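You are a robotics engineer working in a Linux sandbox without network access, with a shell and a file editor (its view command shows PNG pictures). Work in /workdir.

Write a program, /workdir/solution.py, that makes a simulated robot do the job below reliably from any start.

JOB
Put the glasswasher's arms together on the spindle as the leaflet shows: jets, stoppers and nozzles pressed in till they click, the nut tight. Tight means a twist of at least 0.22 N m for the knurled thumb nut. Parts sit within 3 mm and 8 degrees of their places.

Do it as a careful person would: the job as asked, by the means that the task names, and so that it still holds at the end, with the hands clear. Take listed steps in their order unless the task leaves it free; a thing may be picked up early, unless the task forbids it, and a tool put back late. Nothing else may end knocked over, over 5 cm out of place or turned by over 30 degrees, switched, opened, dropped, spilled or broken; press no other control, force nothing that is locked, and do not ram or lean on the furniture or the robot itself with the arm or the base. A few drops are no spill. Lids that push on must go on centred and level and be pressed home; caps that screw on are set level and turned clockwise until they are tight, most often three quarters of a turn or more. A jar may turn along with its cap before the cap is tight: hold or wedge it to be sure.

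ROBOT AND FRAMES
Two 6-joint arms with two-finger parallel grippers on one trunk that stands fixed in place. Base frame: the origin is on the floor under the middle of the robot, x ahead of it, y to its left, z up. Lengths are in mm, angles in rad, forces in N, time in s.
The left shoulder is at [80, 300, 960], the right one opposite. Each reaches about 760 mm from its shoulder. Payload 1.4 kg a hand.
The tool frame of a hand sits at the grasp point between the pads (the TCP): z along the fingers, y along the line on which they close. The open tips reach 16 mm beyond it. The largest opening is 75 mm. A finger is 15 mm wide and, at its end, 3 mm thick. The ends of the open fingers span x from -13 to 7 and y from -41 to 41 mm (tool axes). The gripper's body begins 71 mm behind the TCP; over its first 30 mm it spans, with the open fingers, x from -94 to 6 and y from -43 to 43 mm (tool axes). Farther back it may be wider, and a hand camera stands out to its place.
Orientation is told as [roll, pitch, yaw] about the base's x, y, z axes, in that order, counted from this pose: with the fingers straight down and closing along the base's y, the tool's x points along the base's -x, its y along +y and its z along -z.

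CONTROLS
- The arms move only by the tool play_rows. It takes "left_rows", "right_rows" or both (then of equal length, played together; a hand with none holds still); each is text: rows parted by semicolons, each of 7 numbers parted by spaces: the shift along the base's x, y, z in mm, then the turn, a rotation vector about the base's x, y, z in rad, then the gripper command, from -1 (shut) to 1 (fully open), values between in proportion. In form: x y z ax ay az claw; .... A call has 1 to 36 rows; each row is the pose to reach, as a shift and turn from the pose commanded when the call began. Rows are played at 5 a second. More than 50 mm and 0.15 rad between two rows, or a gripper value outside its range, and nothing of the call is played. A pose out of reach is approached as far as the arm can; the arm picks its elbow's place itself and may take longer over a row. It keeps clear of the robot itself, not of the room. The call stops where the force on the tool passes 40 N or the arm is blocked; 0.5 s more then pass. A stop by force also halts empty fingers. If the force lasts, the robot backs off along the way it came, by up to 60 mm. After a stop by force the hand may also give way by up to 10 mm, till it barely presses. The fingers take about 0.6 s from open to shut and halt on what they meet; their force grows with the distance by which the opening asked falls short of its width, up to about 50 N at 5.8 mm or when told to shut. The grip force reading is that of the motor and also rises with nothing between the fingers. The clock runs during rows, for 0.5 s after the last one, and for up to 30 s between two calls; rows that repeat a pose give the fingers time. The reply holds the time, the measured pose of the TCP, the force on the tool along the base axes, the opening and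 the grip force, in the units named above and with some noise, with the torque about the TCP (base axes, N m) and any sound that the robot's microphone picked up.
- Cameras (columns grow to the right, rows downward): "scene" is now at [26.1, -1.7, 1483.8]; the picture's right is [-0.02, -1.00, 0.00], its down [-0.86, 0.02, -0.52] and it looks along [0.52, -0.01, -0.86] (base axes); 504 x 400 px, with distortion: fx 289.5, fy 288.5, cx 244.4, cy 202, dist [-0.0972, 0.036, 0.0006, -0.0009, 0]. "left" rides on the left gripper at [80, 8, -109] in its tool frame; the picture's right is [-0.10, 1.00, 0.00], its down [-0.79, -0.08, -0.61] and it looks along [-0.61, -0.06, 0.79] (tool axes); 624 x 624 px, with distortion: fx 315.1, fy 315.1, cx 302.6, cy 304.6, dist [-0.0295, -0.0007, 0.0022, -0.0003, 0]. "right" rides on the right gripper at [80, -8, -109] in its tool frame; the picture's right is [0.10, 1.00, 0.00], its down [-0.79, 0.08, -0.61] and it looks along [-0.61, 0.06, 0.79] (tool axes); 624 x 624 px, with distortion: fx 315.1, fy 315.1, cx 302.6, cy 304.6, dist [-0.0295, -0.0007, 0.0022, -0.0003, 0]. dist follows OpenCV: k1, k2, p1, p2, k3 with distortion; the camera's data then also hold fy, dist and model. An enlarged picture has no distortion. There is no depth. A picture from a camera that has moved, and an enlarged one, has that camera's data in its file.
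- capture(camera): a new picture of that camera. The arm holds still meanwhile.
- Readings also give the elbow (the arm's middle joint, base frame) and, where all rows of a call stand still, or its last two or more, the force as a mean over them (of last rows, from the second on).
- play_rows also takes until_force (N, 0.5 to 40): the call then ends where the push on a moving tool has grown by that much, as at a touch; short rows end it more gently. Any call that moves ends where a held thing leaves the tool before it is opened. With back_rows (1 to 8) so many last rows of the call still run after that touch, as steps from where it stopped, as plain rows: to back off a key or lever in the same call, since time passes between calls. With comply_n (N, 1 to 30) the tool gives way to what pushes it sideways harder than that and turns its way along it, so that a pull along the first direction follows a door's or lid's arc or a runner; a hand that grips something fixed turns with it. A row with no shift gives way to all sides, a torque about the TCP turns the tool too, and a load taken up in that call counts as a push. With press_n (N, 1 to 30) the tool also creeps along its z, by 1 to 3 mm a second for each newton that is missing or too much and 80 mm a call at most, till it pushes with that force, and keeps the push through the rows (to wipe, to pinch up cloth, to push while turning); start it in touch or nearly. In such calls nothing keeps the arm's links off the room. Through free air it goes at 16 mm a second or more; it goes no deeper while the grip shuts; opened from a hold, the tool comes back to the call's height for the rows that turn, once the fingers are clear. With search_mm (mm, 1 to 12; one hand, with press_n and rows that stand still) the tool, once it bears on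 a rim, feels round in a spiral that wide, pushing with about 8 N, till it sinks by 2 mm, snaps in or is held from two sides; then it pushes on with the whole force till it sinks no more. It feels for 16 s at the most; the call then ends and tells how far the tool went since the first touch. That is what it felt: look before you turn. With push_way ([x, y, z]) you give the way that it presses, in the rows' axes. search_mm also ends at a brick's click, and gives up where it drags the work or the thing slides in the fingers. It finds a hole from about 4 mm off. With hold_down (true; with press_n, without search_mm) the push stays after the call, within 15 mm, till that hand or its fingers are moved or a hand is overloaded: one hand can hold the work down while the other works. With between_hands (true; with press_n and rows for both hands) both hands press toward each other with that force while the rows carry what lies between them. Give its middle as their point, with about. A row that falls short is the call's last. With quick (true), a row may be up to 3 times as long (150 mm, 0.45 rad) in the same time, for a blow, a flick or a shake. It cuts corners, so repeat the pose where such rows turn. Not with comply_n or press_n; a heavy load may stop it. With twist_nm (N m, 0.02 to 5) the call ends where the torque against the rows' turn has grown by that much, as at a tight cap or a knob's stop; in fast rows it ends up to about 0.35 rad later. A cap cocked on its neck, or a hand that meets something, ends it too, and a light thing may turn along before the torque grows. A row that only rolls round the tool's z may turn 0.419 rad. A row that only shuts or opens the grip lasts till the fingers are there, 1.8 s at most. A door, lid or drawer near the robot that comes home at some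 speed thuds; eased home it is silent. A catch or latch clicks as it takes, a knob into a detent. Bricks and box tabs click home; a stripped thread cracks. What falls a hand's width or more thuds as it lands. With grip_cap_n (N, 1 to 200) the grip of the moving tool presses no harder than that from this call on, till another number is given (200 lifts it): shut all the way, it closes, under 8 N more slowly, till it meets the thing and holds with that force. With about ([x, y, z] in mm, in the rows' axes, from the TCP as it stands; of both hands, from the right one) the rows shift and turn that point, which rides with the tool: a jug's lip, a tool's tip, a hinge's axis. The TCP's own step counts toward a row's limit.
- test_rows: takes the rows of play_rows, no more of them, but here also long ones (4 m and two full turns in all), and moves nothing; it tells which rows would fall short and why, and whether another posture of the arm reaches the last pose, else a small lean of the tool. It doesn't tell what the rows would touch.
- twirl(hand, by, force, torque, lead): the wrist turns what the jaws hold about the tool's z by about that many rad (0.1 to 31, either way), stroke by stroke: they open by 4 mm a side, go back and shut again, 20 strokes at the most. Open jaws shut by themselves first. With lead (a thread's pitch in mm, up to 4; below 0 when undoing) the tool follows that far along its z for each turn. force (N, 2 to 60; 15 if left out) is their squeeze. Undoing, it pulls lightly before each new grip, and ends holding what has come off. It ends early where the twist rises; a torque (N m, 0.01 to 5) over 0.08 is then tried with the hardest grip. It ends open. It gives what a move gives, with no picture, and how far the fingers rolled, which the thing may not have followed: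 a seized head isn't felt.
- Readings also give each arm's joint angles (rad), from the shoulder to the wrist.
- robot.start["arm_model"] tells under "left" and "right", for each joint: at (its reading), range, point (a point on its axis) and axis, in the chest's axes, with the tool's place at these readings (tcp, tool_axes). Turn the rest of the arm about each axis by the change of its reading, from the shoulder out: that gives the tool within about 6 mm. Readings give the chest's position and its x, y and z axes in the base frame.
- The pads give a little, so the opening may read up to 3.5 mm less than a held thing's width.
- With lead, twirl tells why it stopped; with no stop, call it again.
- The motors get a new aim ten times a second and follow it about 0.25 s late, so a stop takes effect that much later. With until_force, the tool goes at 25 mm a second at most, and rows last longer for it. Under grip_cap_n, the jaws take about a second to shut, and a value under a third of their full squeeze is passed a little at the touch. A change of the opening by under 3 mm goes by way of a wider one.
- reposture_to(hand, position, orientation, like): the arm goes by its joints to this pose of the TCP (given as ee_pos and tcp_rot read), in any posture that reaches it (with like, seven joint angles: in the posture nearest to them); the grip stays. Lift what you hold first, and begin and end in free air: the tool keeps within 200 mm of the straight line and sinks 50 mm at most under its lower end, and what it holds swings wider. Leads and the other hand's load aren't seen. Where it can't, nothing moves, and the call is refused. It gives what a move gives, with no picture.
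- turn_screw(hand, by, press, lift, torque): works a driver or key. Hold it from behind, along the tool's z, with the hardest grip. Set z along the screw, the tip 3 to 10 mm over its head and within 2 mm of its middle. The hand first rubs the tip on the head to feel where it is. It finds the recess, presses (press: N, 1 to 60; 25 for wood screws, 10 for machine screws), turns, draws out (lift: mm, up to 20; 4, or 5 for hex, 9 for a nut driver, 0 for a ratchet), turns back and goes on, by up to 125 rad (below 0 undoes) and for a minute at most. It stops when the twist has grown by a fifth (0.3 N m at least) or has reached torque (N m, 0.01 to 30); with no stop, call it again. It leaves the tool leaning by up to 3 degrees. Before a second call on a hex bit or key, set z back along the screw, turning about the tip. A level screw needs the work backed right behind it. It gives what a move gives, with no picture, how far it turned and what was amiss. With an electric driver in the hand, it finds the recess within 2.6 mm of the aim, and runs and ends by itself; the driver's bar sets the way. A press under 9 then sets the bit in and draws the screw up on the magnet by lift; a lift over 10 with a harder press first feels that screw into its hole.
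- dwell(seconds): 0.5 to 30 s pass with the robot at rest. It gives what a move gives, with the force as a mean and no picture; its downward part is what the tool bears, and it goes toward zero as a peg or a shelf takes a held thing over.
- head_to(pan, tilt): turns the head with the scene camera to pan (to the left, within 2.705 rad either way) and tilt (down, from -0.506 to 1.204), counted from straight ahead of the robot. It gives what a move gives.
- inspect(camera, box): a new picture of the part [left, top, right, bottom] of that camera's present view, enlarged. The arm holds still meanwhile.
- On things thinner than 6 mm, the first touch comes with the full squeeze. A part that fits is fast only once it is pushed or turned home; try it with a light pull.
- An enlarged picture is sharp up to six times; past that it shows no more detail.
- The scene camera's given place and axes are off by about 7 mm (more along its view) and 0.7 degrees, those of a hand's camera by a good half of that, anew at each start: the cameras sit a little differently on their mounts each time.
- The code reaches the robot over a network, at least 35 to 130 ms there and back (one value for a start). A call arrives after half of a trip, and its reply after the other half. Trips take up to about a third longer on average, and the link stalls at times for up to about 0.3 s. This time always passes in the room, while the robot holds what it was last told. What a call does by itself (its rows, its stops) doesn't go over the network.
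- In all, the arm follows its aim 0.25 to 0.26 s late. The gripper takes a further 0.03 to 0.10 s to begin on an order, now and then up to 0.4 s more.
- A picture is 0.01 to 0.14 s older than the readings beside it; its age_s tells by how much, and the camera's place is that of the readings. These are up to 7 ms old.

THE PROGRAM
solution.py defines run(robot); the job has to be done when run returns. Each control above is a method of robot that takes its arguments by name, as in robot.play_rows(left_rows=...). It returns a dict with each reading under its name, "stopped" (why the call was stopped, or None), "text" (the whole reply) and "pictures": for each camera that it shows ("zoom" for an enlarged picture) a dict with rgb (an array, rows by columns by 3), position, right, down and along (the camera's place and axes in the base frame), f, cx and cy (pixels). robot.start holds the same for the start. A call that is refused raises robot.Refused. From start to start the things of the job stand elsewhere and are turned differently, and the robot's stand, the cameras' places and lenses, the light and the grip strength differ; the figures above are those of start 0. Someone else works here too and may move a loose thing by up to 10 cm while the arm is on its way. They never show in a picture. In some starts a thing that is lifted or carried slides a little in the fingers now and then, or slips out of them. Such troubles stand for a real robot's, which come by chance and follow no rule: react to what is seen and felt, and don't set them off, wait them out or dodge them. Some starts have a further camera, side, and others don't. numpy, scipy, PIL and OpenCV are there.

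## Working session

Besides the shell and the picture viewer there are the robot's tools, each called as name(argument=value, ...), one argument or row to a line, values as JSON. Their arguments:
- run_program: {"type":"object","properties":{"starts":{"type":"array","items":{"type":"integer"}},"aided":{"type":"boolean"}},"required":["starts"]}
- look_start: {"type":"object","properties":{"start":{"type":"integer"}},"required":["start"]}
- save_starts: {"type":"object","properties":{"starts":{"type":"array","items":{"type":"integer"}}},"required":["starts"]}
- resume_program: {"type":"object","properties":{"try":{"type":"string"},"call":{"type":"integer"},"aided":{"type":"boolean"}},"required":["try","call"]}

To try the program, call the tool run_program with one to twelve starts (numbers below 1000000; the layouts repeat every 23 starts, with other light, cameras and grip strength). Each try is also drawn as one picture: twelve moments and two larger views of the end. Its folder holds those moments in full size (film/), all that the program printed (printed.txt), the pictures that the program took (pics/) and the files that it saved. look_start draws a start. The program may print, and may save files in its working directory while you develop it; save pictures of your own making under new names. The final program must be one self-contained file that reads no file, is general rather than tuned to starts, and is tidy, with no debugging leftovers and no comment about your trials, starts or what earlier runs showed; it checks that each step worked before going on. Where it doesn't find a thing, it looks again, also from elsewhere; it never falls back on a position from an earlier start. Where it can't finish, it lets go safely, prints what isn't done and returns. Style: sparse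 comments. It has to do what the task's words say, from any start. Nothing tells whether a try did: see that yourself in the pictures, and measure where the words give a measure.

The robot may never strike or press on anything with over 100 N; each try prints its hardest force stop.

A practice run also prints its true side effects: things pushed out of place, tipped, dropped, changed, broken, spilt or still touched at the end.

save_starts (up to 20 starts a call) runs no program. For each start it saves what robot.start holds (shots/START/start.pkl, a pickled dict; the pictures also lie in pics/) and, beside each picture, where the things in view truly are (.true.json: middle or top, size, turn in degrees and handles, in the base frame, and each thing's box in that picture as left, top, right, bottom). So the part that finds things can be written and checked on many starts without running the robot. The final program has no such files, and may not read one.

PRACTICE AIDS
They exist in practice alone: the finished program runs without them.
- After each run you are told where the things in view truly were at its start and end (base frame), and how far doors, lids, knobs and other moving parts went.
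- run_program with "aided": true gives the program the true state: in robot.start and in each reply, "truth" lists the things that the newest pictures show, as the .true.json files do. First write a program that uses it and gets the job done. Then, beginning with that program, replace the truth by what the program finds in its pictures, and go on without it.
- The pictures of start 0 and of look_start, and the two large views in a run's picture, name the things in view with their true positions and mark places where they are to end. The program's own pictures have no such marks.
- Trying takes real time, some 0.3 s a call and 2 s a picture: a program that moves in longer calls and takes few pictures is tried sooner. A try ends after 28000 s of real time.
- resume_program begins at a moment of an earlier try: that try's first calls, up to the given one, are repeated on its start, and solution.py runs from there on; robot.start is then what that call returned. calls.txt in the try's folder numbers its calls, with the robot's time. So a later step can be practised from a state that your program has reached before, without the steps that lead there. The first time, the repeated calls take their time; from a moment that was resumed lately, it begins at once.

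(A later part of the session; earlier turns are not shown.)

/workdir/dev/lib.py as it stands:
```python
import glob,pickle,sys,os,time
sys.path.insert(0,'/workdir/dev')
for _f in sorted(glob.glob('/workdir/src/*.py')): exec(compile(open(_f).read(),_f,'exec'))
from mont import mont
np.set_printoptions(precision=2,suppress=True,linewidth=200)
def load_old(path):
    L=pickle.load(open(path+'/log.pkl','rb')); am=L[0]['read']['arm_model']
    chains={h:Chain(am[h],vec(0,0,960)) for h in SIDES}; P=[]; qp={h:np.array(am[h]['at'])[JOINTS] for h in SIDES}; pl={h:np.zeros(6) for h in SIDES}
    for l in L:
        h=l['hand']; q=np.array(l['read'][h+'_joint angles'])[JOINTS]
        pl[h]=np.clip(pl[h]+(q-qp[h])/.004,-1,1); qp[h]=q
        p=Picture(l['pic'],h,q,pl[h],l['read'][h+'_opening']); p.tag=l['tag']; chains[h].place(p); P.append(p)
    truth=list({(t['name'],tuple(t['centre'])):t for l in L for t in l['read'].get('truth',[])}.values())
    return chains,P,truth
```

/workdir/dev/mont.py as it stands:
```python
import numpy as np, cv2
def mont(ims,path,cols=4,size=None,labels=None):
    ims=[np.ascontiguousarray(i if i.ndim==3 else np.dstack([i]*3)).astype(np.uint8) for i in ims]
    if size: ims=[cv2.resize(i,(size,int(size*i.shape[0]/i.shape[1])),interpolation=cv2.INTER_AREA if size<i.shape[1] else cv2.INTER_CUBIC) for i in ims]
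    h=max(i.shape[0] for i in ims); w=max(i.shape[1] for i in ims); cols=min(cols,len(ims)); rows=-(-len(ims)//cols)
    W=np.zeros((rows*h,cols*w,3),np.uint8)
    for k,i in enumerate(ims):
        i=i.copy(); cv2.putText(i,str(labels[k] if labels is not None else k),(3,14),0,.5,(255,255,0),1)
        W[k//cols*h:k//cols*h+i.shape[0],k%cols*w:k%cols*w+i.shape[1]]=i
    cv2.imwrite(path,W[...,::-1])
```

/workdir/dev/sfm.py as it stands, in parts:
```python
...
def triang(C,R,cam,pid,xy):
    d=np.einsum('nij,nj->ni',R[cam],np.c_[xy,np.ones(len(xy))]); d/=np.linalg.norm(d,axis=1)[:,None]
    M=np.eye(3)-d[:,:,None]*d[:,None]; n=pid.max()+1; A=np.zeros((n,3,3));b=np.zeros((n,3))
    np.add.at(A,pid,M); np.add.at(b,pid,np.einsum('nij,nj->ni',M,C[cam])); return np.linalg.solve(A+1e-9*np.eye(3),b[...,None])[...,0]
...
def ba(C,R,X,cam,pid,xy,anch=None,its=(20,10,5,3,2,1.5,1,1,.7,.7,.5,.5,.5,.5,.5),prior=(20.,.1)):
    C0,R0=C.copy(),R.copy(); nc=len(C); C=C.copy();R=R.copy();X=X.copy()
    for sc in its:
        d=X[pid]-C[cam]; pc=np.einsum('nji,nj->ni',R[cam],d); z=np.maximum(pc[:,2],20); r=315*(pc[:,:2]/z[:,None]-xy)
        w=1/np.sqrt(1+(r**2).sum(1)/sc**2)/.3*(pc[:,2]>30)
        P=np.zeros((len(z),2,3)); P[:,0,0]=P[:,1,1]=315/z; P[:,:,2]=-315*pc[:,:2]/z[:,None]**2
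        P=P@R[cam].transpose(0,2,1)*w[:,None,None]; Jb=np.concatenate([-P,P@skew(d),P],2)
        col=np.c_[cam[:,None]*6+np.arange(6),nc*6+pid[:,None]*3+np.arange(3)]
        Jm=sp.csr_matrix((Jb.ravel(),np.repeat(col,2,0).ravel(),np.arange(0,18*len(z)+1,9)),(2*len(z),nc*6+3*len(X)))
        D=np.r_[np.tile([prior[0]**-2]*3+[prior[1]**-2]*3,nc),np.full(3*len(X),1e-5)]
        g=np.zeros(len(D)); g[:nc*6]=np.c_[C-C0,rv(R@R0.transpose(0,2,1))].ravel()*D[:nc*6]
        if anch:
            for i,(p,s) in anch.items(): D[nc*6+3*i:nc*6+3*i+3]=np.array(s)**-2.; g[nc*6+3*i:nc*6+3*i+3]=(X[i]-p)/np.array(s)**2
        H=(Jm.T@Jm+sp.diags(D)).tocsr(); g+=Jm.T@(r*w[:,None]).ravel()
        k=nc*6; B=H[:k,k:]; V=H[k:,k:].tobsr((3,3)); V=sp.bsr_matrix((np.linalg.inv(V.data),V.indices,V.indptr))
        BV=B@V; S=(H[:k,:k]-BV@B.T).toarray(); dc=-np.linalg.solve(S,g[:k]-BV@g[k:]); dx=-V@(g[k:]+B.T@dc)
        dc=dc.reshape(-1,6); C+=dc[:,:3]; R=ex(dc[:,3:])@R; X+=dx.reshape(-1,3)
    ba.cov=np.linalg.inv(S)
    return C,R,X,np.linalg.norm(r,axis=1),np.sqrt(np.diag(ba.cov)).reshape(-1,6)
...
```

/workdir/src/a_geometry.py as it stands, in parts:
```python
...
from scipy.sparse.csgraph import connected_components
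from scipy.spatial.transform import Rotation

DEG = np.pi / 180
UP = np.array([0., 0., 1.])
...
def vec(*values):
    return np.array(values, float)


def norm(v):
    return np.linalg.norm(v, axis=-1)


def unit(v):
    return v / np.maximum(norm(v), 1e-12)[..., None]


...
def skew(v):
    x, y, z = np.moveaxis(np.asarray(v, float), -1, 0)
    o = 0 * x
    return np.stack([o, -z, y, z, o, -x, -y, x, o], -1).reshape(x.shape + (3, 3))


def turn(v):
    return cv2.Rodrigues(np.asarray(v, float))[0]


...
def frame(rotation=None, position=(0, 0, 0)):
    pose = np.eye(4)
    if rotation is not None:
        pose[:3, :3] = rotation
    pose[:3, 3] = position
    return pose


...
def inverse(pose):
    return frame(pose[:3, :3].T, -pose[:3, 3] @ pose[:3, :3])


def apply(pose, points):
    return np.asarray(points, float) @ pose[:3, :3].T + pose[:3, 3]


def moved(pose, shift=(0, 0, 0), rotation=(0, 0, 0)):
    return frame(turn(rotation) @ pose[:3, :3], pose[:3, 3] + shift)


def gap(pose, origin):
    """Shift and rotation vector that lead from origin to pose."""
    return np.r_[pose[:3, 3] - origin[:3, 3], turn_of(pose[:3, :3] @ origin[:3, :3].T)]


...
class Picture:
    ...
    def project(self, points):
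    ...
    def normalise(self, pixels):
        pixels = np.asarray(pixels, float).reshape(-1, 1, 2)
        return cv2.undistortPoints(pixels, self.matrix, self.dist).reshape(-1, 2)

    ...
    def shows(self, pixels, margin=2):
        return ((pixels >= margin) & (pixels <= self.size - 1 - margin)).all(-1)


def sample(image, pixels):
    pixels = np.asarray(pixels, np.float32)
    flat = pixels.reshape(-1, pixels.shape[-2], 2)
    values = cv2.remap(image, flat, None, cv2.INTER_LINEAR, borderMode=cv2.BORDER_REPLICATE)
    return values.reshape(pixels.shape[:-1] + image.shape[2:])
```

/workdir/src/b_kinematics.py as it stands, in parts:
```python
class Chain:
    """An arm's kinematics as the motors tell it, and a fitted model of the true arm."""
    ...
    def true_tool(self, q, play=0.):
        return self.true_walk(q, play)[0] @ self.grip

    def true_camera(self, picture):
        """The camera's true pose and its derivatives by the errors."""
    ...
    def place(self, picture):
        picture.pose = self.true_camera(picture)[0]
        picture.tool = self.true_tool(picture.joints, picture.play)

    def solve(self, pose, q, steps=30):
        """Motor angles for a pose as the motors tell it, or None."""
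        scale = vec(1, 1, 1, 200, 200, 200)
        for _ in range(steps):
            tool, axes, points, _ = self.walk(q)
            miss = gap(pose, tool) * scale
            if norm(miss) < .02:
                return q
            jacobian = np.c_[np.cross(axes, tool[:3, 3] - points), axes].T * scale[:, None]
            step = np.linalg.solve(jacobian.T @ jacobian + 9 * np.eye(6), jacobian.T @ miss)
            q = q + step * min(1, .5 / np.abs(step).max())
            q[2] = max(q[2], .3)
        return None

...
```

View /tmp/a.png

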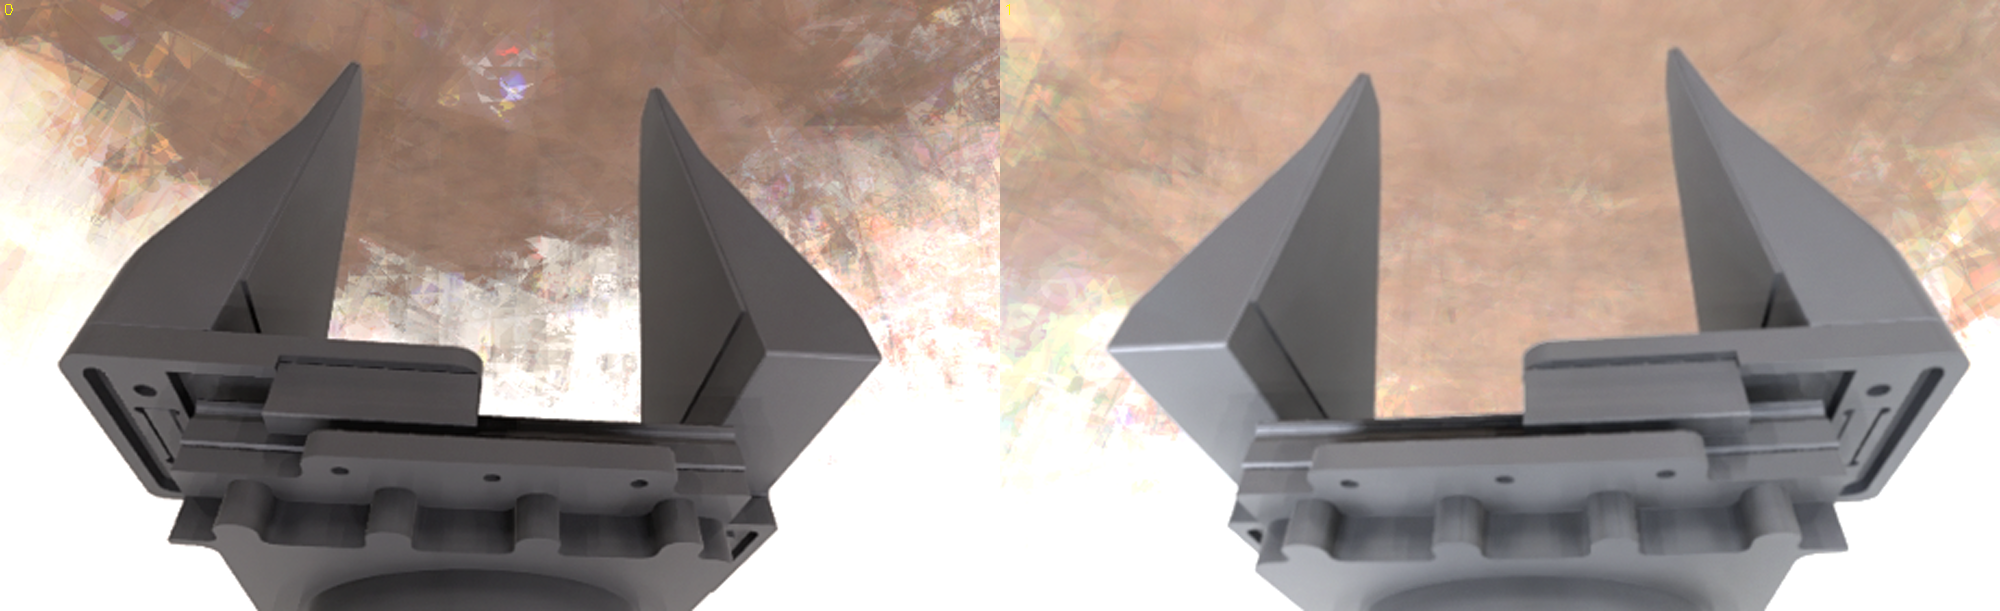

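```bash
cd /workdir; python3 - <<'EOF'
s=open('src/b_kinematics.py').read()
i=s.index('    def solve(self')
s=s[:i]+'''    def angles(self, pose):
        """Closed-form angles of the elbow-up posture for an ideal arm, or None."""
        p = self.points
        offset = apply(inverse(self.tool), [p[5, 0], p[5, 1], p[4, 2]])
        wrist = apply(pose, offset) - self.shoulder
        bearing = np.arctan2(wrist[1], wrist[0])
        axes = turn(-bearing * UP) @ pose[:3, :3]
        pitch = np.arctan2(axes[0, 2], -axes[2, 2])
        drop = p[3, 2] - p[4, 2]
        u = norm(wrist[:2]) - drop * np.sin(pitch) - (p[1, 0] - p[0, 0])
        v = wrist[2] + drop * np.cos(pitch) - (p[1, 2] - p[0, 2])
        upper, fore = norm(p[2] - p[1]), norm(p[3] - p[2])
        bend = (u * u + v * v - upper ** 2 - fore ** 2) / (2 * upper * fore)
        if abs(bend) > 1.06:
            return None
        bend = np.arccos(np.clip(bend, -1, 1))
        shoulder = np.arctan2(u, v) - np.arctan2(fore * np.sin(bend), upper + fore * np.cos(bend))
        elbow = bend + np.arcsin((p[3, 2] - p[2, 2]) / fore)
        across = np.arcsin(np.clip(axes[1, 2], -1, 1))
        rest = turn([-across, 0, 0]) @ turn([0, pitch, 0]) @ axes
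        signs = np.sign(self.axes.sum(1))
        return vec(bearing * signs[0], shoulder, elbow, np.pi - pitch - shoulder - elbow,
                   np.pi / 2 + across * signs[4], np.arctan2(-rest[0, 1], rest[1, 1]) * signs[5])

    def solve(self, pose, forward=None):
        """Angles at which the given forward map, by default the motors' own, yields the pose."""
        forward = forward or self.forward
        aim = pose
        for _ in range(8):
            q = self.angles(aim)
            if q is None:
                return None
            miss = inverse(forward(q)) @ pose
            if norm(miss[:3, 3]) < .03 and np.trace(miss) > 4 - 1e-7:
                return q
            aim = aim @ miss
        return q if norm(miss[:3, 3]) < .5 else None

    def room(self, q):
        """Least distance of any joint from its end or from the stretched elbow."""
        return min((q - self.limits[:, 0]).min(), (self.limits[:, 1] - q).min(), q[2] - .45)

    def reach(self, pose, margin=.04):
        """Motor angles that bring the true tool to the pose, or None."""
        q = self.angles(pose)
        if q is None or self.room(q) < -.3:
            return None
        q = self.solve(pose, self.true_tool)
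        return q if q is not None and self.room(q) >= margin else None
'''
open('src/b_kinematics.py','w').write(s)
EOF
cat > src/c_shapes.py <<'EOF'


class Solid:
    """A convex piece of a thing, with the circles on it that show as edges."""

    def __init__(self, points, colour, rims=()):
        self.points, self.colour, self.rims = np.asarray(points, float), colour, rims
        self.planes = np.unique(ConvexHull(self.points).equations.round(5), axis=0)
        self.centre = (self.points.min(0) + self.points.max(0)) / 2
        self.radius = norm(self.points - self.centre).max()

    def crossing(self, eye, points):
        """Where each ray from the eye enters the solid (1 at the point itself); inf for a miss."""
        rays = points - eye
        entry = np.full(len(points), np.inf)
        near = norm(np.cross(unit(rays), self.centre - eye)) < self.radius
        if near.any():
            slope = rays[near] @ self.planes[:, :3].T
            t = -(self.planes[:, :3] @ eye + self.planes[:, 3]) / np.where(np.abs(slope) < 1e-9, 1e-9, slope)
            first, last = np.where(slope < 0, t, -np.inf).max(1), np.where(slope >= 0, t, np.inf).min(1)
            entry[near] = np.where((first < last) & (last > 0), first, np.inf)
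        return entry

    def distance(self, points):
        """A lower bound of each point's distance from the solid; negative inside."""
        return (points @ self.planes[:, :3].T + self.planes[:, 3]).max(1)


def circle(radius, z, x=0., y=0., count=40):
    angles = np.arange(count) * 2 * np.pi / count
    return np.c_[x + radius * np.cos(angles), y + radius * np.sin(angles), np.full(count, z)]


def lathe(profile, colour, x=0., y=0., rims=()):
    """A solid of revolution from (radius, height) pairs; rims are such pairs too."""
    return Solid(np.vstack([circle(r, z, x, y) for r, z in profile]), colour, [(r, z, x, y) for r, z in rims])


def box(xs, ys, zs, colour):
    return Solid([(x, y, z) for x in xs for y in ys for z in zs], colour)
EOF
sed -i 's/^from scipy.spatial.transform import Rotation/from scipy.spatial import ConvexHull\nfrom scipy.spatial.transform import Rotation/' src/a_geometry.py
cat > src/e_edges.py <<'EOF'


def smooth_step(values, low, high):
    return np.clip((values - low) / (high - low), 0, 1)


def likeness(rgb, colour, white):
    """How much each pixel looks like the named colour, from 0 to 1."""
    r, g, b = np.moveaxis((rgb + np.float32(6)) / white, -1, 0)
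    top, low = np.maximum(np.maximum(r, g), b), np.minimum(np.minimum(r, g), b)
    if colour == "blue":
        return smooth_step(b / r, 1.25, 1.7)
    if colour == "red":
        return smooth_step(r / np.maximum(g, b), 1.75, 2.3) * smooth_step(g / b, 1.7, 1.35)
    if colour == "yellow":
        return smooth_step(g / b, 1.45, 1.95) * smooth_step(r / g, 1.95, 1.6)
    if colour == "green":
        return smooth_step(g / np.maximum(r, b), 1.08, 1.3)
    if colour == "black":
        return smooth_step(r / b, 1.26, 1.1) * smooth_step(top / low, 1.5, 1.3) * smooth_step(top, 1.75, 1.3)
    if colour == "white":
        return smooth_step(top / low, 1.3, 1.15) * smooth_step(low, 1.5, 2.1)
    return smooth_step(r / g, 1.19, 1.1) * smooth_step(top / low, 1.55, 1.35) * smooth_step(low, .8, 1.15)


def resample(corners, pixels, spacing):
    """Even samples along a closed polygon: points in space and their directions."""
    lengths = norm(np.roll(pixels, -1, 0) - pixels)
    ends = np.cumsum(lengths)
    count = int(np.clip(ends[-1] / spacing, 12, 400))
    along = (np.arange(count) + .5) * ends[-1] / count
    index = np.searchsorted(ends, along)
    steps = (np.roll(corners, -1, 0) - corners)[index]
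    return corners[index] + steps * (1 - (ends[index] - along) / lengths[index])[:, None], unit(steps)


def outline(picture, solids, pose, hidden_by=(), spacing=5.):
    """The edges that a thing shows: points and directions in its own frame, and their colours."""
    eye = apply(inverse(pose), picture.eye)
    found = []
    for solid in solids:
        local = picture.local(apply(pose, solid.points))
        if local[:, 2].min() < 15 or solid.colour is None:
            continue
        flat = (local[:, :2] / local[:, 2:] * picture.f).astype(np.float32)
        hull = cv2.convexHull(flat, returnPoints=False).ravel()
        curves = [(solid.points[hull], flat[hull], solid.colour)]
        for r, z, x, y in solid.rims:
            if (eye[2] - z) * np.sign(z - solid.centre[2]) > 5:
                ring = circle(r, z, x, y)
                curves.append((ring, picture.project(apply(pose, ring)), ""))
        for corners, pixels, colour in curves:
            points, ways = resample(corners, pixels, spacing)
            keep = picture.shows(picture.project(apply(pose, points)), 6)
            for other in solids:
                if other is not solid and keep.any():
                    keep &= other.crossing(eye, points) > (1e9 if other.colour == colour else 1.002)
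            found.append((points[keep], ways[keep], np.full(keep.sum(), colour, object)))
    if not found:
        return np.zeros((0, 3)), np.zeros((0, 3)), np.zeros(0, object)
    points, ways, colours = map(np.concatenate, zip(*found))
    keep = in_sight(picture, apply(pose, points), hidden_by)
    return points[keep], ways[keep], colours[keep]


def in_sight(picture, points, hidden_by):
    keep = np.ones(len(points), bool)
    for solids, pose in hidden_by:
        back = inverse(pose)
        eye, local = apply(back, picture.eye), apply(back, points)
        for solid in solids:
            keep &= solid.crossing(eye, local) > 1
    return keep


def find_edges(picture, points, ways, colours, reach):
    """Looks across each edge for the likeliest step: its pixel, the normal and its strength."""
    pixels = picture.project(points)
    along = unit(picture.project(points + .2 * ways) - pixels)
    normals = np.c_[along[:, 1], -along[:, 0]]
    step = max(.5, reach / 20)
    offsets = np.arange(-reach - 8 * step, reach + 8.1 * step, step)
    lines = pixels[:, None] + offsets[:, None] * normals[:, None]
    profile = np.mean([sample(picture.rgb, lines + k * along[:, None]) for k in (-1.5, 0, 1.5)], 0, np.float32)
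    slope = ndimage.gaussian_filter1d(profile, max(.8 / step, 1.), axis=1, order=1)
    strength = norm(slope) / step
    weight = np.sqrt(strength / (profile.mean(-1) + 30))
    for colour in set(colours) - {""}:
        rows = colours == colour
        inside = ndimage.uniform_filter1d(likeness(profile[rows], colour, picture.white), 3, axis=1)
        weight[rows] *= .15 + np.maximum(np.roll(inside, 4, 1) - np.roll(inside, -4, 1), 0)
    peak = (strength >= np.roll(strength, 1, 1)) & (strength > np.roll(strength, -1, 1)) & (np.abs(offsets) <= reach)
    score = weight * peak * np.exp(-.5 * (offsets / reach) ** 2)
    best = np.clip(score.argmax(1), 1, len(offsets) - 2)
    rows = np.arange(len(best))
    a, b, c = (strength[rows, best + k] for k in (-1, 0, 1))
    shift = offsets[best] + step * np.clip(.5 * (a - c) / np.minimum(a - 2 * b + c, -1e-6), -.5, .5)
    return pixels + shift[:, None] * normals, normals, smooth_step(score[rows, best], .03, .16)


def fit_pose(views, solids, pose, spread, reaches, pivot=(0, 0, 0), prior=None):
    """Fits a thing's pose to its edges in several pictures.

    views holds (picture, what hides it) pairs, spread the prior's deviations (shift of the pivot, then
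    turn), and reaches the search widths in mm. Returns the pose, the share of its edges that are seen
    where they belong, and the covariance.
    """
    prior = pose if prior is None else prior
    spread = np.asarray(spread, float)
    stiffness = np.linalg.inv(spread) if spread.ndim == 2 else np.diag(spread ** -2.)
    hinge = frame(position=pivot)
    share, hessian = 0., stiffness
    for reach in reaches:
        edges = []
        for picture, hidden_by in views:
            scale = picture.f / max(picture.local(apply(pose, pivot))[2], 60)
            points, ways, colours = outline(picture, solids, pose, hidden_by)
            if len(points) > 5:
                width = max(reach * scale, 2.)
                found = find_edges(picture, apply(pose, points), ways @ pose[:3, :3].T, colours, width)
                edges.append((picture, points, width, max(1., .2 * scale), *found))
        if not edges:
            return pose, 0., np.linalg.inv(stiffness)
        for softness in (.6, .35, .25, .2):
            centre = apply(pose, pivot)
            hessian, gradient = stiffness.copy(), stiffness @ gap(pose @ hinge, prior @ hinge)
            good = total = 0
            for picture, points, width, near, pixels, normals, strength in edges:
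                world = apply(pose, points)
                local = picture.local(world)
                miss = ((picture.project(world) - pixels) * normals).sum(1)
                slope = np.c_[normals, -(normals * local[:, :2]).sum(1) / local[:, 2]] * (picture.f / local[:, 2:])
                slope = slope @ picture.pose[:3, :3].T
                jacobian = np.c_[slope, np.cross(world - centre, slope)]
                weight = strength / (1 + (miss / max(softness * width, .6 * near)) ** 2) ** 2
                weight /= (.5 * near) ** 2 * (4 + len(points) / 25)
                hessian += jacobian.T * weight @ jacobian
                gradient += jacobian.T @ (weight * miss)
                good, total = good + (strength * (np.abs(miss) < 1.2 * near)).sum(), total + len(points)
            step = -np.linalg.solve(hessian, gradient)
            pose = moved(pose @ hinge, step[:3], step[3:]) @ inverse(hinge)
            share = good / total
    return pose, share, np.linalg.inv(hessian)
EOF
cat > src/f_calibration.py <<'EOF'


def gripper_outline(picture, grow):
    """Mask of the pixels that the gripper may cover."""
    mask = np.zeros(picture.rgb.shape[:2], np.uint8)
    for solid in gripper(picture.opening):
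        pixels = picture.project(apply(picture.tool, solid.points))
        cv2.fillConvexPoly(mask, cv2.convexHull(pixels.round().astype(np.int32)), 1)
    return cv2.dilate(mask, np.ones((2 * grow + 1,) * 2, np.uint8)) > 0


def gripper_grey(picture):
    """The gripper's colour, which serves as the reference for neutral grey and for brightness."""
    patch = [(x, side * (picture.opening / 2 + y), z) for side in (-1, 1)
             for x, y, z in ((5, 9, -35), (5, 12, -45), (5, 18, -45), (5, 14, -40))]
    return np.median(sample(picture.rgb, picture.project(apply(picture.tool, patch))[None])[0], 0) + np.float32(6)


def keypoints(picture):
    sift = cv2.SIFT_create(1500, contrastThreshold=.015, enable_precise_upscale=True)
    free = (~gripper_outline(picture, 16)).astype(np.uint8)
    points, descriptors = sift.detectAndCompute(cv2.cvtColor(picture.rgb, cv2.COLOR_RGB2GRAY), free)
    small = [k for k, point in enumerate(points) if point.size < 14]
    if len(small) < 2:
        return np.zeros((0, 2)), np.zeros((0, 128), np.float32)
    descriptors = descriptors[small]
    return np.array([points[k].pt for k in small]), np.sqrt(descriptors / descriptors.sum(1, keepdims=True))


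def match_keypoints(pictures):
    """All keypoints (picture, pixel) and the index pairs of those that look alike."""
    features = [keypoints(picture) for picture in pictures]
    first = np.cumsum([0] + [len(f[0]) for f in features])
    pairs = []
    for i, (_, one) in enumerate(features):
        for j, (_, other) in enumerate(features[:i]):
            if not len(one) or not len(other):
                continue
            alike = one @ other.T
            rows, best = np.arange(len(one)), alike.argmax(1)
            top, mutual = alike[rows, best], alike.argmax(0)[best] == rows
            alike[rows, best] = 0
            good = mutual & (1 - top < .66 * (1 - alike.max(1)))
            pairs.append(np.c_[first[i] + rows[good], first[j] + best[good]])
    owners = np.repeat(np.arange(len(pictures)), np.diff(first))
    return owners, np.vstack([p.normalise(f[0]) for p, f in zip(pictures, features) if len(f[0])]), np.vstack(pairs)


class Calibration:
    """Adjusts both arms' errors, and a small deviation of each picture, to what the pictures show."""

    DEVIATION = vec(.5, .5, .5, .09 * DEG, .09 * DEG, .09 * DEG)

    def __init__(self, chains, pictures):
        self.chains, self.pictures = chains, pictures
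        self.count = len(Chain.MEAN)
        self.mean = np.r_[Chain.MEAN, Chain.MEAN, np.zeros(6 * len(pictures))]
        spread = np.r_[Chain.SPREAD, Chain.SPREAD, np.tile(self.DEVIATION, len(pictures))]
        covariance = np.diag(spread ** 2)
        heights = [2, self.count + 2]
        covariance[np.ix_(heights, heights)] += 15 ** 2
        self.stiffness = np.linalg.inv(covariance)
        self.state = self.mean.copy()
        self.owners, self.seen, self.pairs = match_keypoints(pictures)
        self.update()

    def update(self):
        n = self.count
        self.slopes = np.c_[np.zeros((6 * len(self.pictures), 2 * n)), np.eye(6 * len(self.pictures))]
        for k, (side, chain) in enumerate(self.chains.items()):
            chain.errors = self.state[k * n:k * n + n]
            for i, picture in enumerate(self.pictures):
                if picture.side == side:
                    pose, self.slopes[6 * i:6 * i + 6, k * n:k * n + n] = chain.true_camera(picture)
                    own = self.state[2 * n + 6 * i:2 * n + 6 * i + 6]
                    picture.pose = moved(pose, own[:3], own[3:])
                    picture.tool = picture.pose @ inverse(pose) @ chain.true_tool(picture.joints, picture.play)
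        self.poses = np.array([picture.pose for picture in self.pictures])

    def step(self, hessian, gradient):
        total = self.slopes.T @ hessian @ self.slopes + self.stiffness
        change = -np.linalg.solve(total, self.slopes.T @ gradient + self.stiffness @ (self.state - self.mean))
        self.state = self.state + change
        self.update()
        return self.slopes @ change

    def rays(self, owners, seen):
        return unit(np.einsum("nij,nj->ni", self.poses[owners, :3, :3], np.c_[seen, np.ones(len(seen))]))

    def pair_misses(self):
        """By what angle the two rays of each pair miss each other, and its derivatives."""
        a, b = self.owners[self.pairs.T]
        u, v = self.rays(self.owners, self.seen)[self.pairs.T]
        base = self.poses[b, :3, 3] - self.poses[a, :3, 3]
        normal = np.cross(u, v)
        by_u, by_v = np.cross(u, np.cross(v, base)), np.cross(v, np.cross(base, u))
        scale = np.sqrt(norm(by_u) ** 2 + norm(by_v) ** 2) + 1e-6
        miss = (normal * base).sum(1) / scale
        by_base = normal / scale[:, None] - (miss / norm(base) ** 2)[:, None] * base
        ahead = ((np.cross(base, v) * normal).sum(1) > 0) & ((np.cross(base, u) * normal).sum(1) > 0)
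        return miss, np.c_[-by_base, by_u / scale[:, None], by_base, by_v / scale[:, None]], ahead

    def align_pairs(self):
        columns = (6 * self.owners[self.pairs][:, :, None] + np.arange(6)).ravel()
        for tolerance in (.06, .04, .03, .02, .014, .01, .007, .005, .003, .002, .0015):
            miss, slopes, ahead = self.pair_misses()
            root = ahead / (1 + (miss / tolerance) ** 2) / max(.002, 1.5 * tolerance)
            jacobian = sparse.csr_matrix(((slopes * root[:, None]).ravel(), columns, np.arange(0, slopes.size + 1, 12)),
                                         (len(miss), 6 * len(self.pictures)))
            self.step((jacobian.T @ jacobian).toarray(), jacobian.T @ (miss * root))

    def tracks(self):
        miss, _, ahead = self.pair_misses()
        pairs = self.pairs[ahead & (np.abs(miss) < .003)]
        graph = sparse.coo_matrix((np.ones(len(pairs)), pairs.T), (len(self.owners),) * 2)
        labels = connected_components(graph, directed=False)[1]
        keys, counts = np.unique(labels * 1000 + self.owners, return_counts=True)
        keep = (np.bincount(labels)[labels] >= 2) & ~np.isin(labels, keys[counts > 1] // 1000)
        return self.owners[keep], np.unique(labels[keep], return_inverse=True)[1], self.seen[keep]

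    def adjust(self, marks=()):
        """Bundle adjustment; marks are (height, [(picture index, normalised pixel), ...]) of parts on the table."""
        owners, ids, seen = self.tracks()
        free = ids.max() + 1
        for k, (_, sightings) in enumerate(marks):
            owners = np.r_[owners, [s[0] for s in sightings]]
            ids = np.r_[ids, [free + k] * len(sightings)]
            seen = np.r_[seen, [s[1] for s in sightings]]
        heights = np.array([height for height, _ in marks])
        points = meeting_points(self.poses[owners, :3, 3], self.rays(owners, seen), ids)
        rows = np.arange(0, 2 * len(ids) + 1)
        for tolerance in (3, 2, 1.2, .8, .6, .5, .5):
            axes, lever = self.poses[owners, :3, :3], points[ids] - self.poses[owners, :3, 3]
            local = np.einsum("nji,nj->ni", axes, lever)
            depth = np.maximum(local[:, 2:], 30)
            miss = 315 * (local[:, :2] / depth - seen)
            root = (local[:, 2] > 60) / (1 + (norm(miss) / (2 * tolerance)) ** 2) / .4
            slope = np.concatenate([np.broadcast_to(np.eye(2), (len(ids), 2, 2)), -(local[:, :2] / depth)[..., None]], 2)
            slope = slope @ axes.transpose(0, 2, 1) * (315 * root / depth[:, 0])[:, None, None]
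            miss = (miss * root[:, None]).ravel()
            by_camera = sparse.csr_matrix((np.concatenate([-slope, slope @ skew(lever)], 2).ravel(),
                                           np.repeat(6 * owners[:, None] + np.arange(6), 2, 0).ravel(), 6 * rows),
                                          (len(miss), 6 * len(self.pictures)))
            by_point = sparse.csr_matrix((slope.ravel(), np.repeat(3 * ids[:, None] + np.arange(3), 2, 0).ravel(), 3 * rows))
            blocks = np.tile(1e-5 * np.eye(3), (len(points), 1, 1))
            np.add.at(blocks, ids, slope.transpose(0, 2, 1) @ slope)
            pull = by_point.T @ miss
            if len(marks):
                off = points[free:, 2] - heights
                off -= np.median(off) * (tolerance >= 3) * .0
                weight = 1 / (1 + ((off - np.median(off)) / tolerance / 2) ** 2) ** 2 / .5 ** 2
                blocks[free:, 2, 2] += weight
                pull[3 * free + 2::3] += weight * off
            loose = sparse.bsr_matrix((np.linalg.inv(blocks), np.arange(len(points)), np.arange(len(points) + 1)))
            link = by_camera.T @ by_point
            change = self.step((by_camera.T @ by_camera - link @ loose @ link.T).toarray(),
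                               by_camera.T @ miss - link @ (loose @ pull))
            points -= (loose @ (pull + link.T @ change)).reshape(-1, 3)
        good = np.bincount(ids, root > 1.5, len(points))
        return points[:free][good[:free] >= 3]


def meeting_points(origins, rays, ids):
    across = np.eye(3) - rays[:, :, None] * rays[:, None]
    left, right = np.tile(1e-9 * np.eye(3), (ids.max() + 1, 1, 1)), np.zeros((ids.max() + 1, 3, 1))
    np.add.at(left, ids, across)
    np.add.at(right, ids, across @ origins[..., None])
    return np.linalg.solve(left, right)[..., 0]
EOF
sed -i '/off -= np.median(off) \* (tolerance/d' src/f_calibration.py
cat > src/d_models.py <<'EOF'


def gripper(opening):
    """The gripper's pieces in the tool frame."""
    solids = [box((-94, 6), (-45, 45), (-71, -80), None), box((-90, 8), (-45, 45), (-64, -80), None)]
    for side in (-1, 1):
        finger = np.array([(5, 0, 16), (-6, 0, 16), (5, 2, 16), (-6, 2, 16), (6, 0, -70), (6, 32, -50), (6, 32, -70),
                           (-70, 0, -55), (-70, 30, -55), (-70, 0, -70)], float)
        finger[:, 1] = side * (finger[:, 1] + opening / 2)
        solids.append(Solid(finger, None))
    solids.append(box((-78, -10), (-45, 45), (-80, -170), None))
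    return solids
EOF
cat > /tmp/t.py <<'EOF'
exec(open('/workdir/dev/lib.py').read())
ims=[]
for path in ['runs/010_start9']+[f'runs/010_start{s}' for s in(13,15,18,5)]:
    chains,P,truth=load_old(path); C,R,X,sd=pickle.load(open(path+'/ba.pkl','rb'))
    S=[p for p in P if p.tag=='survey']
    t=time.time(); cal=Calibration(chains,S); t1=time.time(); cal.align_pairs(); t2=time.time(); pts=cal.adjust(); t3=time.time()
    print(path,len(cal.pairs),len(pts),round(t1-t,1),round(t2-t1,1),round(t3-t2,1))
    for p in P:
        if p.tag!='survey': chains[p.side].place(p)
    ok=sd[:,:3].max(1)<(1.2 if path[-2:]!='t5' else 2)
    A=np.array([p.eye for p in P])[ok]; B=C[ok]; r,_=Rotation.align_vectors(B-B.mean(0),A-A.mean(0)); G=frame(r.as_matrix(),B.mean(0)-r.apply(A.mean(0)))
    E=np.array([gap(G@p.pose,frame(R[i],C[i])) for i,p in enumerate(P)])*[1,1,1,57.3,57.3,57.3]; sv=np.array([p.tag=='survey' for p in P])
    print(' gauge',np.degrees(r.as_rotvec()),B.mean(0)-A.mean(0),'survey',np.sqrt((E[ok&sv]**2).mean(0)),'test',np.sqrt((E[ok&~sv]**2).mean(0)))
    for p in (S[0],S[12]):
        im=p.rgb.copy(); im[gripper_outline(p,0)]//=2; im[...,1][gripper_outline(p,0)]+=60; ims.append(im)
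mont(ims[:4],'/tmp/a.png',4,450)
EOF
python3 /tmp/t.py
```

```text
runs/010_start9 8051 266 5.4 1.0 0.8
 gauge [-0.02 -0.32  0.41] [ 2.07  2.91 -1.85] survey [0.43 0.82 1.08 0.07 0.17 0.08] test [0.88 1.01 0.61 0.1  0.14 0.16]
runs/010_start13 6290 262 5.8 1.2 0.9
 gauge [-0.08  0.31  0.02] [-1.98  0.94 -1.74] survey [0.49 0.81 0.71 0.07 0.19 0.04] test [0.5  1.1  0.79 0.08 0.21 0.13]
runs/010_start15 10071 402 6.2 1.1 0.9
 gauge [-0.1  -0.36 -0.29] [-10.91  -3.26  -1.2 ] survey [1.03 0.68 0.86 0.07 0.45 0.08] test [3.15 2.61 3.79 0.51 1.07 0.22]
runs/010_start18 8994 375 6.2 1.2 0.8
 gauge [ 0.01 -0.43  0.09] [ 4.94  1.16 -1.78] survey [0.37 0.49 0.68 0.04 0.09 0.05] test [0.49 0.76 0.5  0.07 0.1  0.13]
runs/010_start5 7569 271 5.3 1.0 0.8
 gauge [0.41 0.48 1.7 ] [12.21  6.6  -7.14] survey [30.57 31.8  13.43  3.25  3.87  2.58] test [28.35 37.72  9.67  2.81  1.02  2.58]
```

View /tmp/a.png

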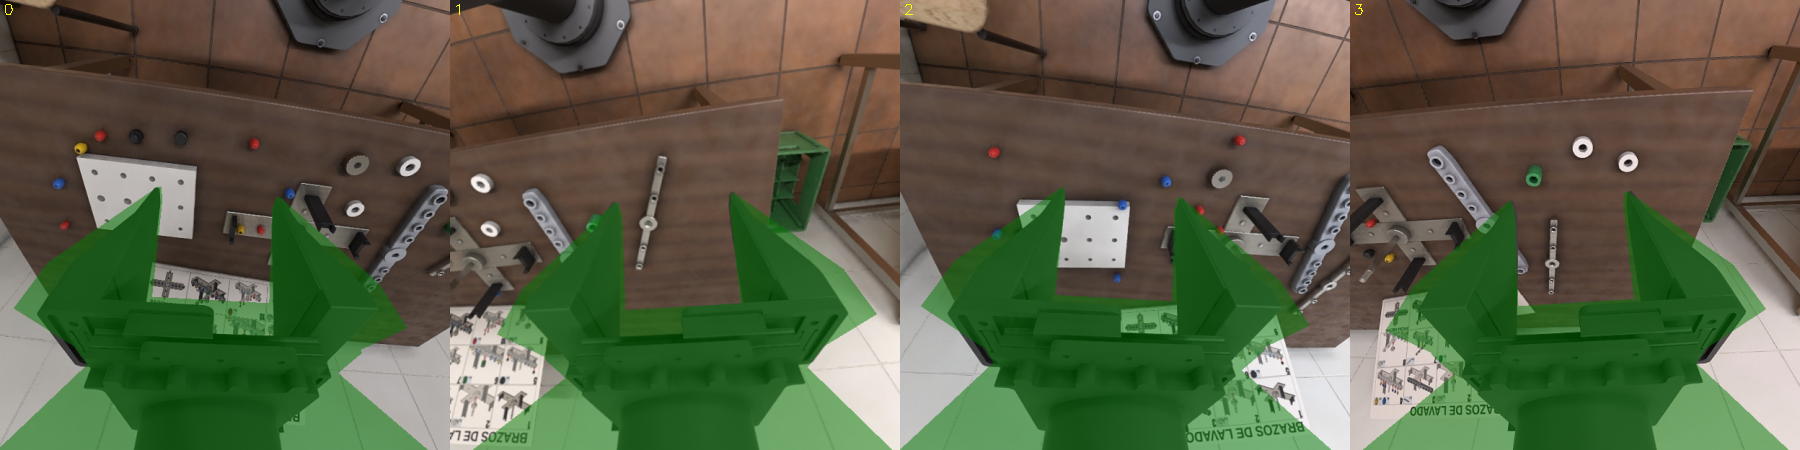

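```bash
cd /workdir; ls -la . src dev; wc -l src/*.py dev/*.py
```

```text
.:
total 40
drwxr-xr-x  8 agent agent 4096 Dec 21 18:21 .
drwxr-xr-x 22 root  root  4096 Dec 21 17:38 ..
drwxr-xr-x  3 agent agent 4096 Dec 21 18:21 dev
drwxr-xr-x  2 agent agent 4096 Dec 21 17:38 pics
drwxr-xr-x 16 agent agent 4096 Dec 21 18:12 runs
drwxr-xr-x 22 agent agent 4096 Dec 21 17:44 shots
-rw-r--r--  1 agent agent 2112 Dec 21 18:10 solution.py
drwxr-xr-x  2 agent agent 4096 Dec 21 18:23 src
drwxr-xr-x  3 agent agent 4096 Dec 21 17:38 start0

dev:
total 44
drwxr-xr-x 3 agent agent 4096 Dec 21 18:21 .
drwxr-xr-x 8 agent agent 4096 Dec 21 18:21 ..
drwxr-xr-x 2 agent agent 4096 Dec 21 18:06 __pycache__
-rw-r--r-- 1 agent agent 2712 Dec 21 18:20 ard.py
-rw-r--r-- 1 agent agent 1996 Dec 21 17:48 base.py
-rw-r--r-- 1 agent agent 2237 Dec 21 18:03 fit.py
-rw-r--r-- 1 agent agent 1270 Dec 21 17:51 kin.py
-rw-r--r-- 1 agent agent  872 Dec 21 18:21 lib.py
-rw-r--r-- 1 agent agent  729 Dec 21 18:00 mont.py
-rw-r--r-- 1 agent agent 6997 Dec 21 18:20 sfm.py

src:
total 52
drwxr-xr-x 2 agent agent 4096 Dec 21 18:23 .
drwxr-xr-x 8 agent agent 4096 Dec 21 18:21 ..
-rw-r--r-- 1 agent agent 4963 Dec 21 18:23 a_geometry.py
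-rw-r--r-- 1 agent agent 6365 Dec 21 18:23 b_kinematics.py
-rw-r--r-- 1 agent agent 1858 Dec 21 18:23 c_shapes.py
-rw-r--r-- 1 agent agent  585 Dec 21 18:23 d_models.py
-rw-r--r-- 1 agent agent 7499 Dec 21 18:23 e_edges.py
-rw-r--r-- 1 agent agent 9397 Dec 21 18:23 f_calibration.py
  162 src/a_geometry.py
  130 src/b_kinematics.py
   40 src/c_shapes.py
   12 src/d_models.py
  143 src/e_edges.py
  167 src/f_calibration.py
   34 dev/ard.py
   41 dev/base.py
   36 dev/fit.py
   27 dev/kin.py
   14 dev/lib.py
   10 dev/mont.py
  100 dev/sfm.py
  916 total
```

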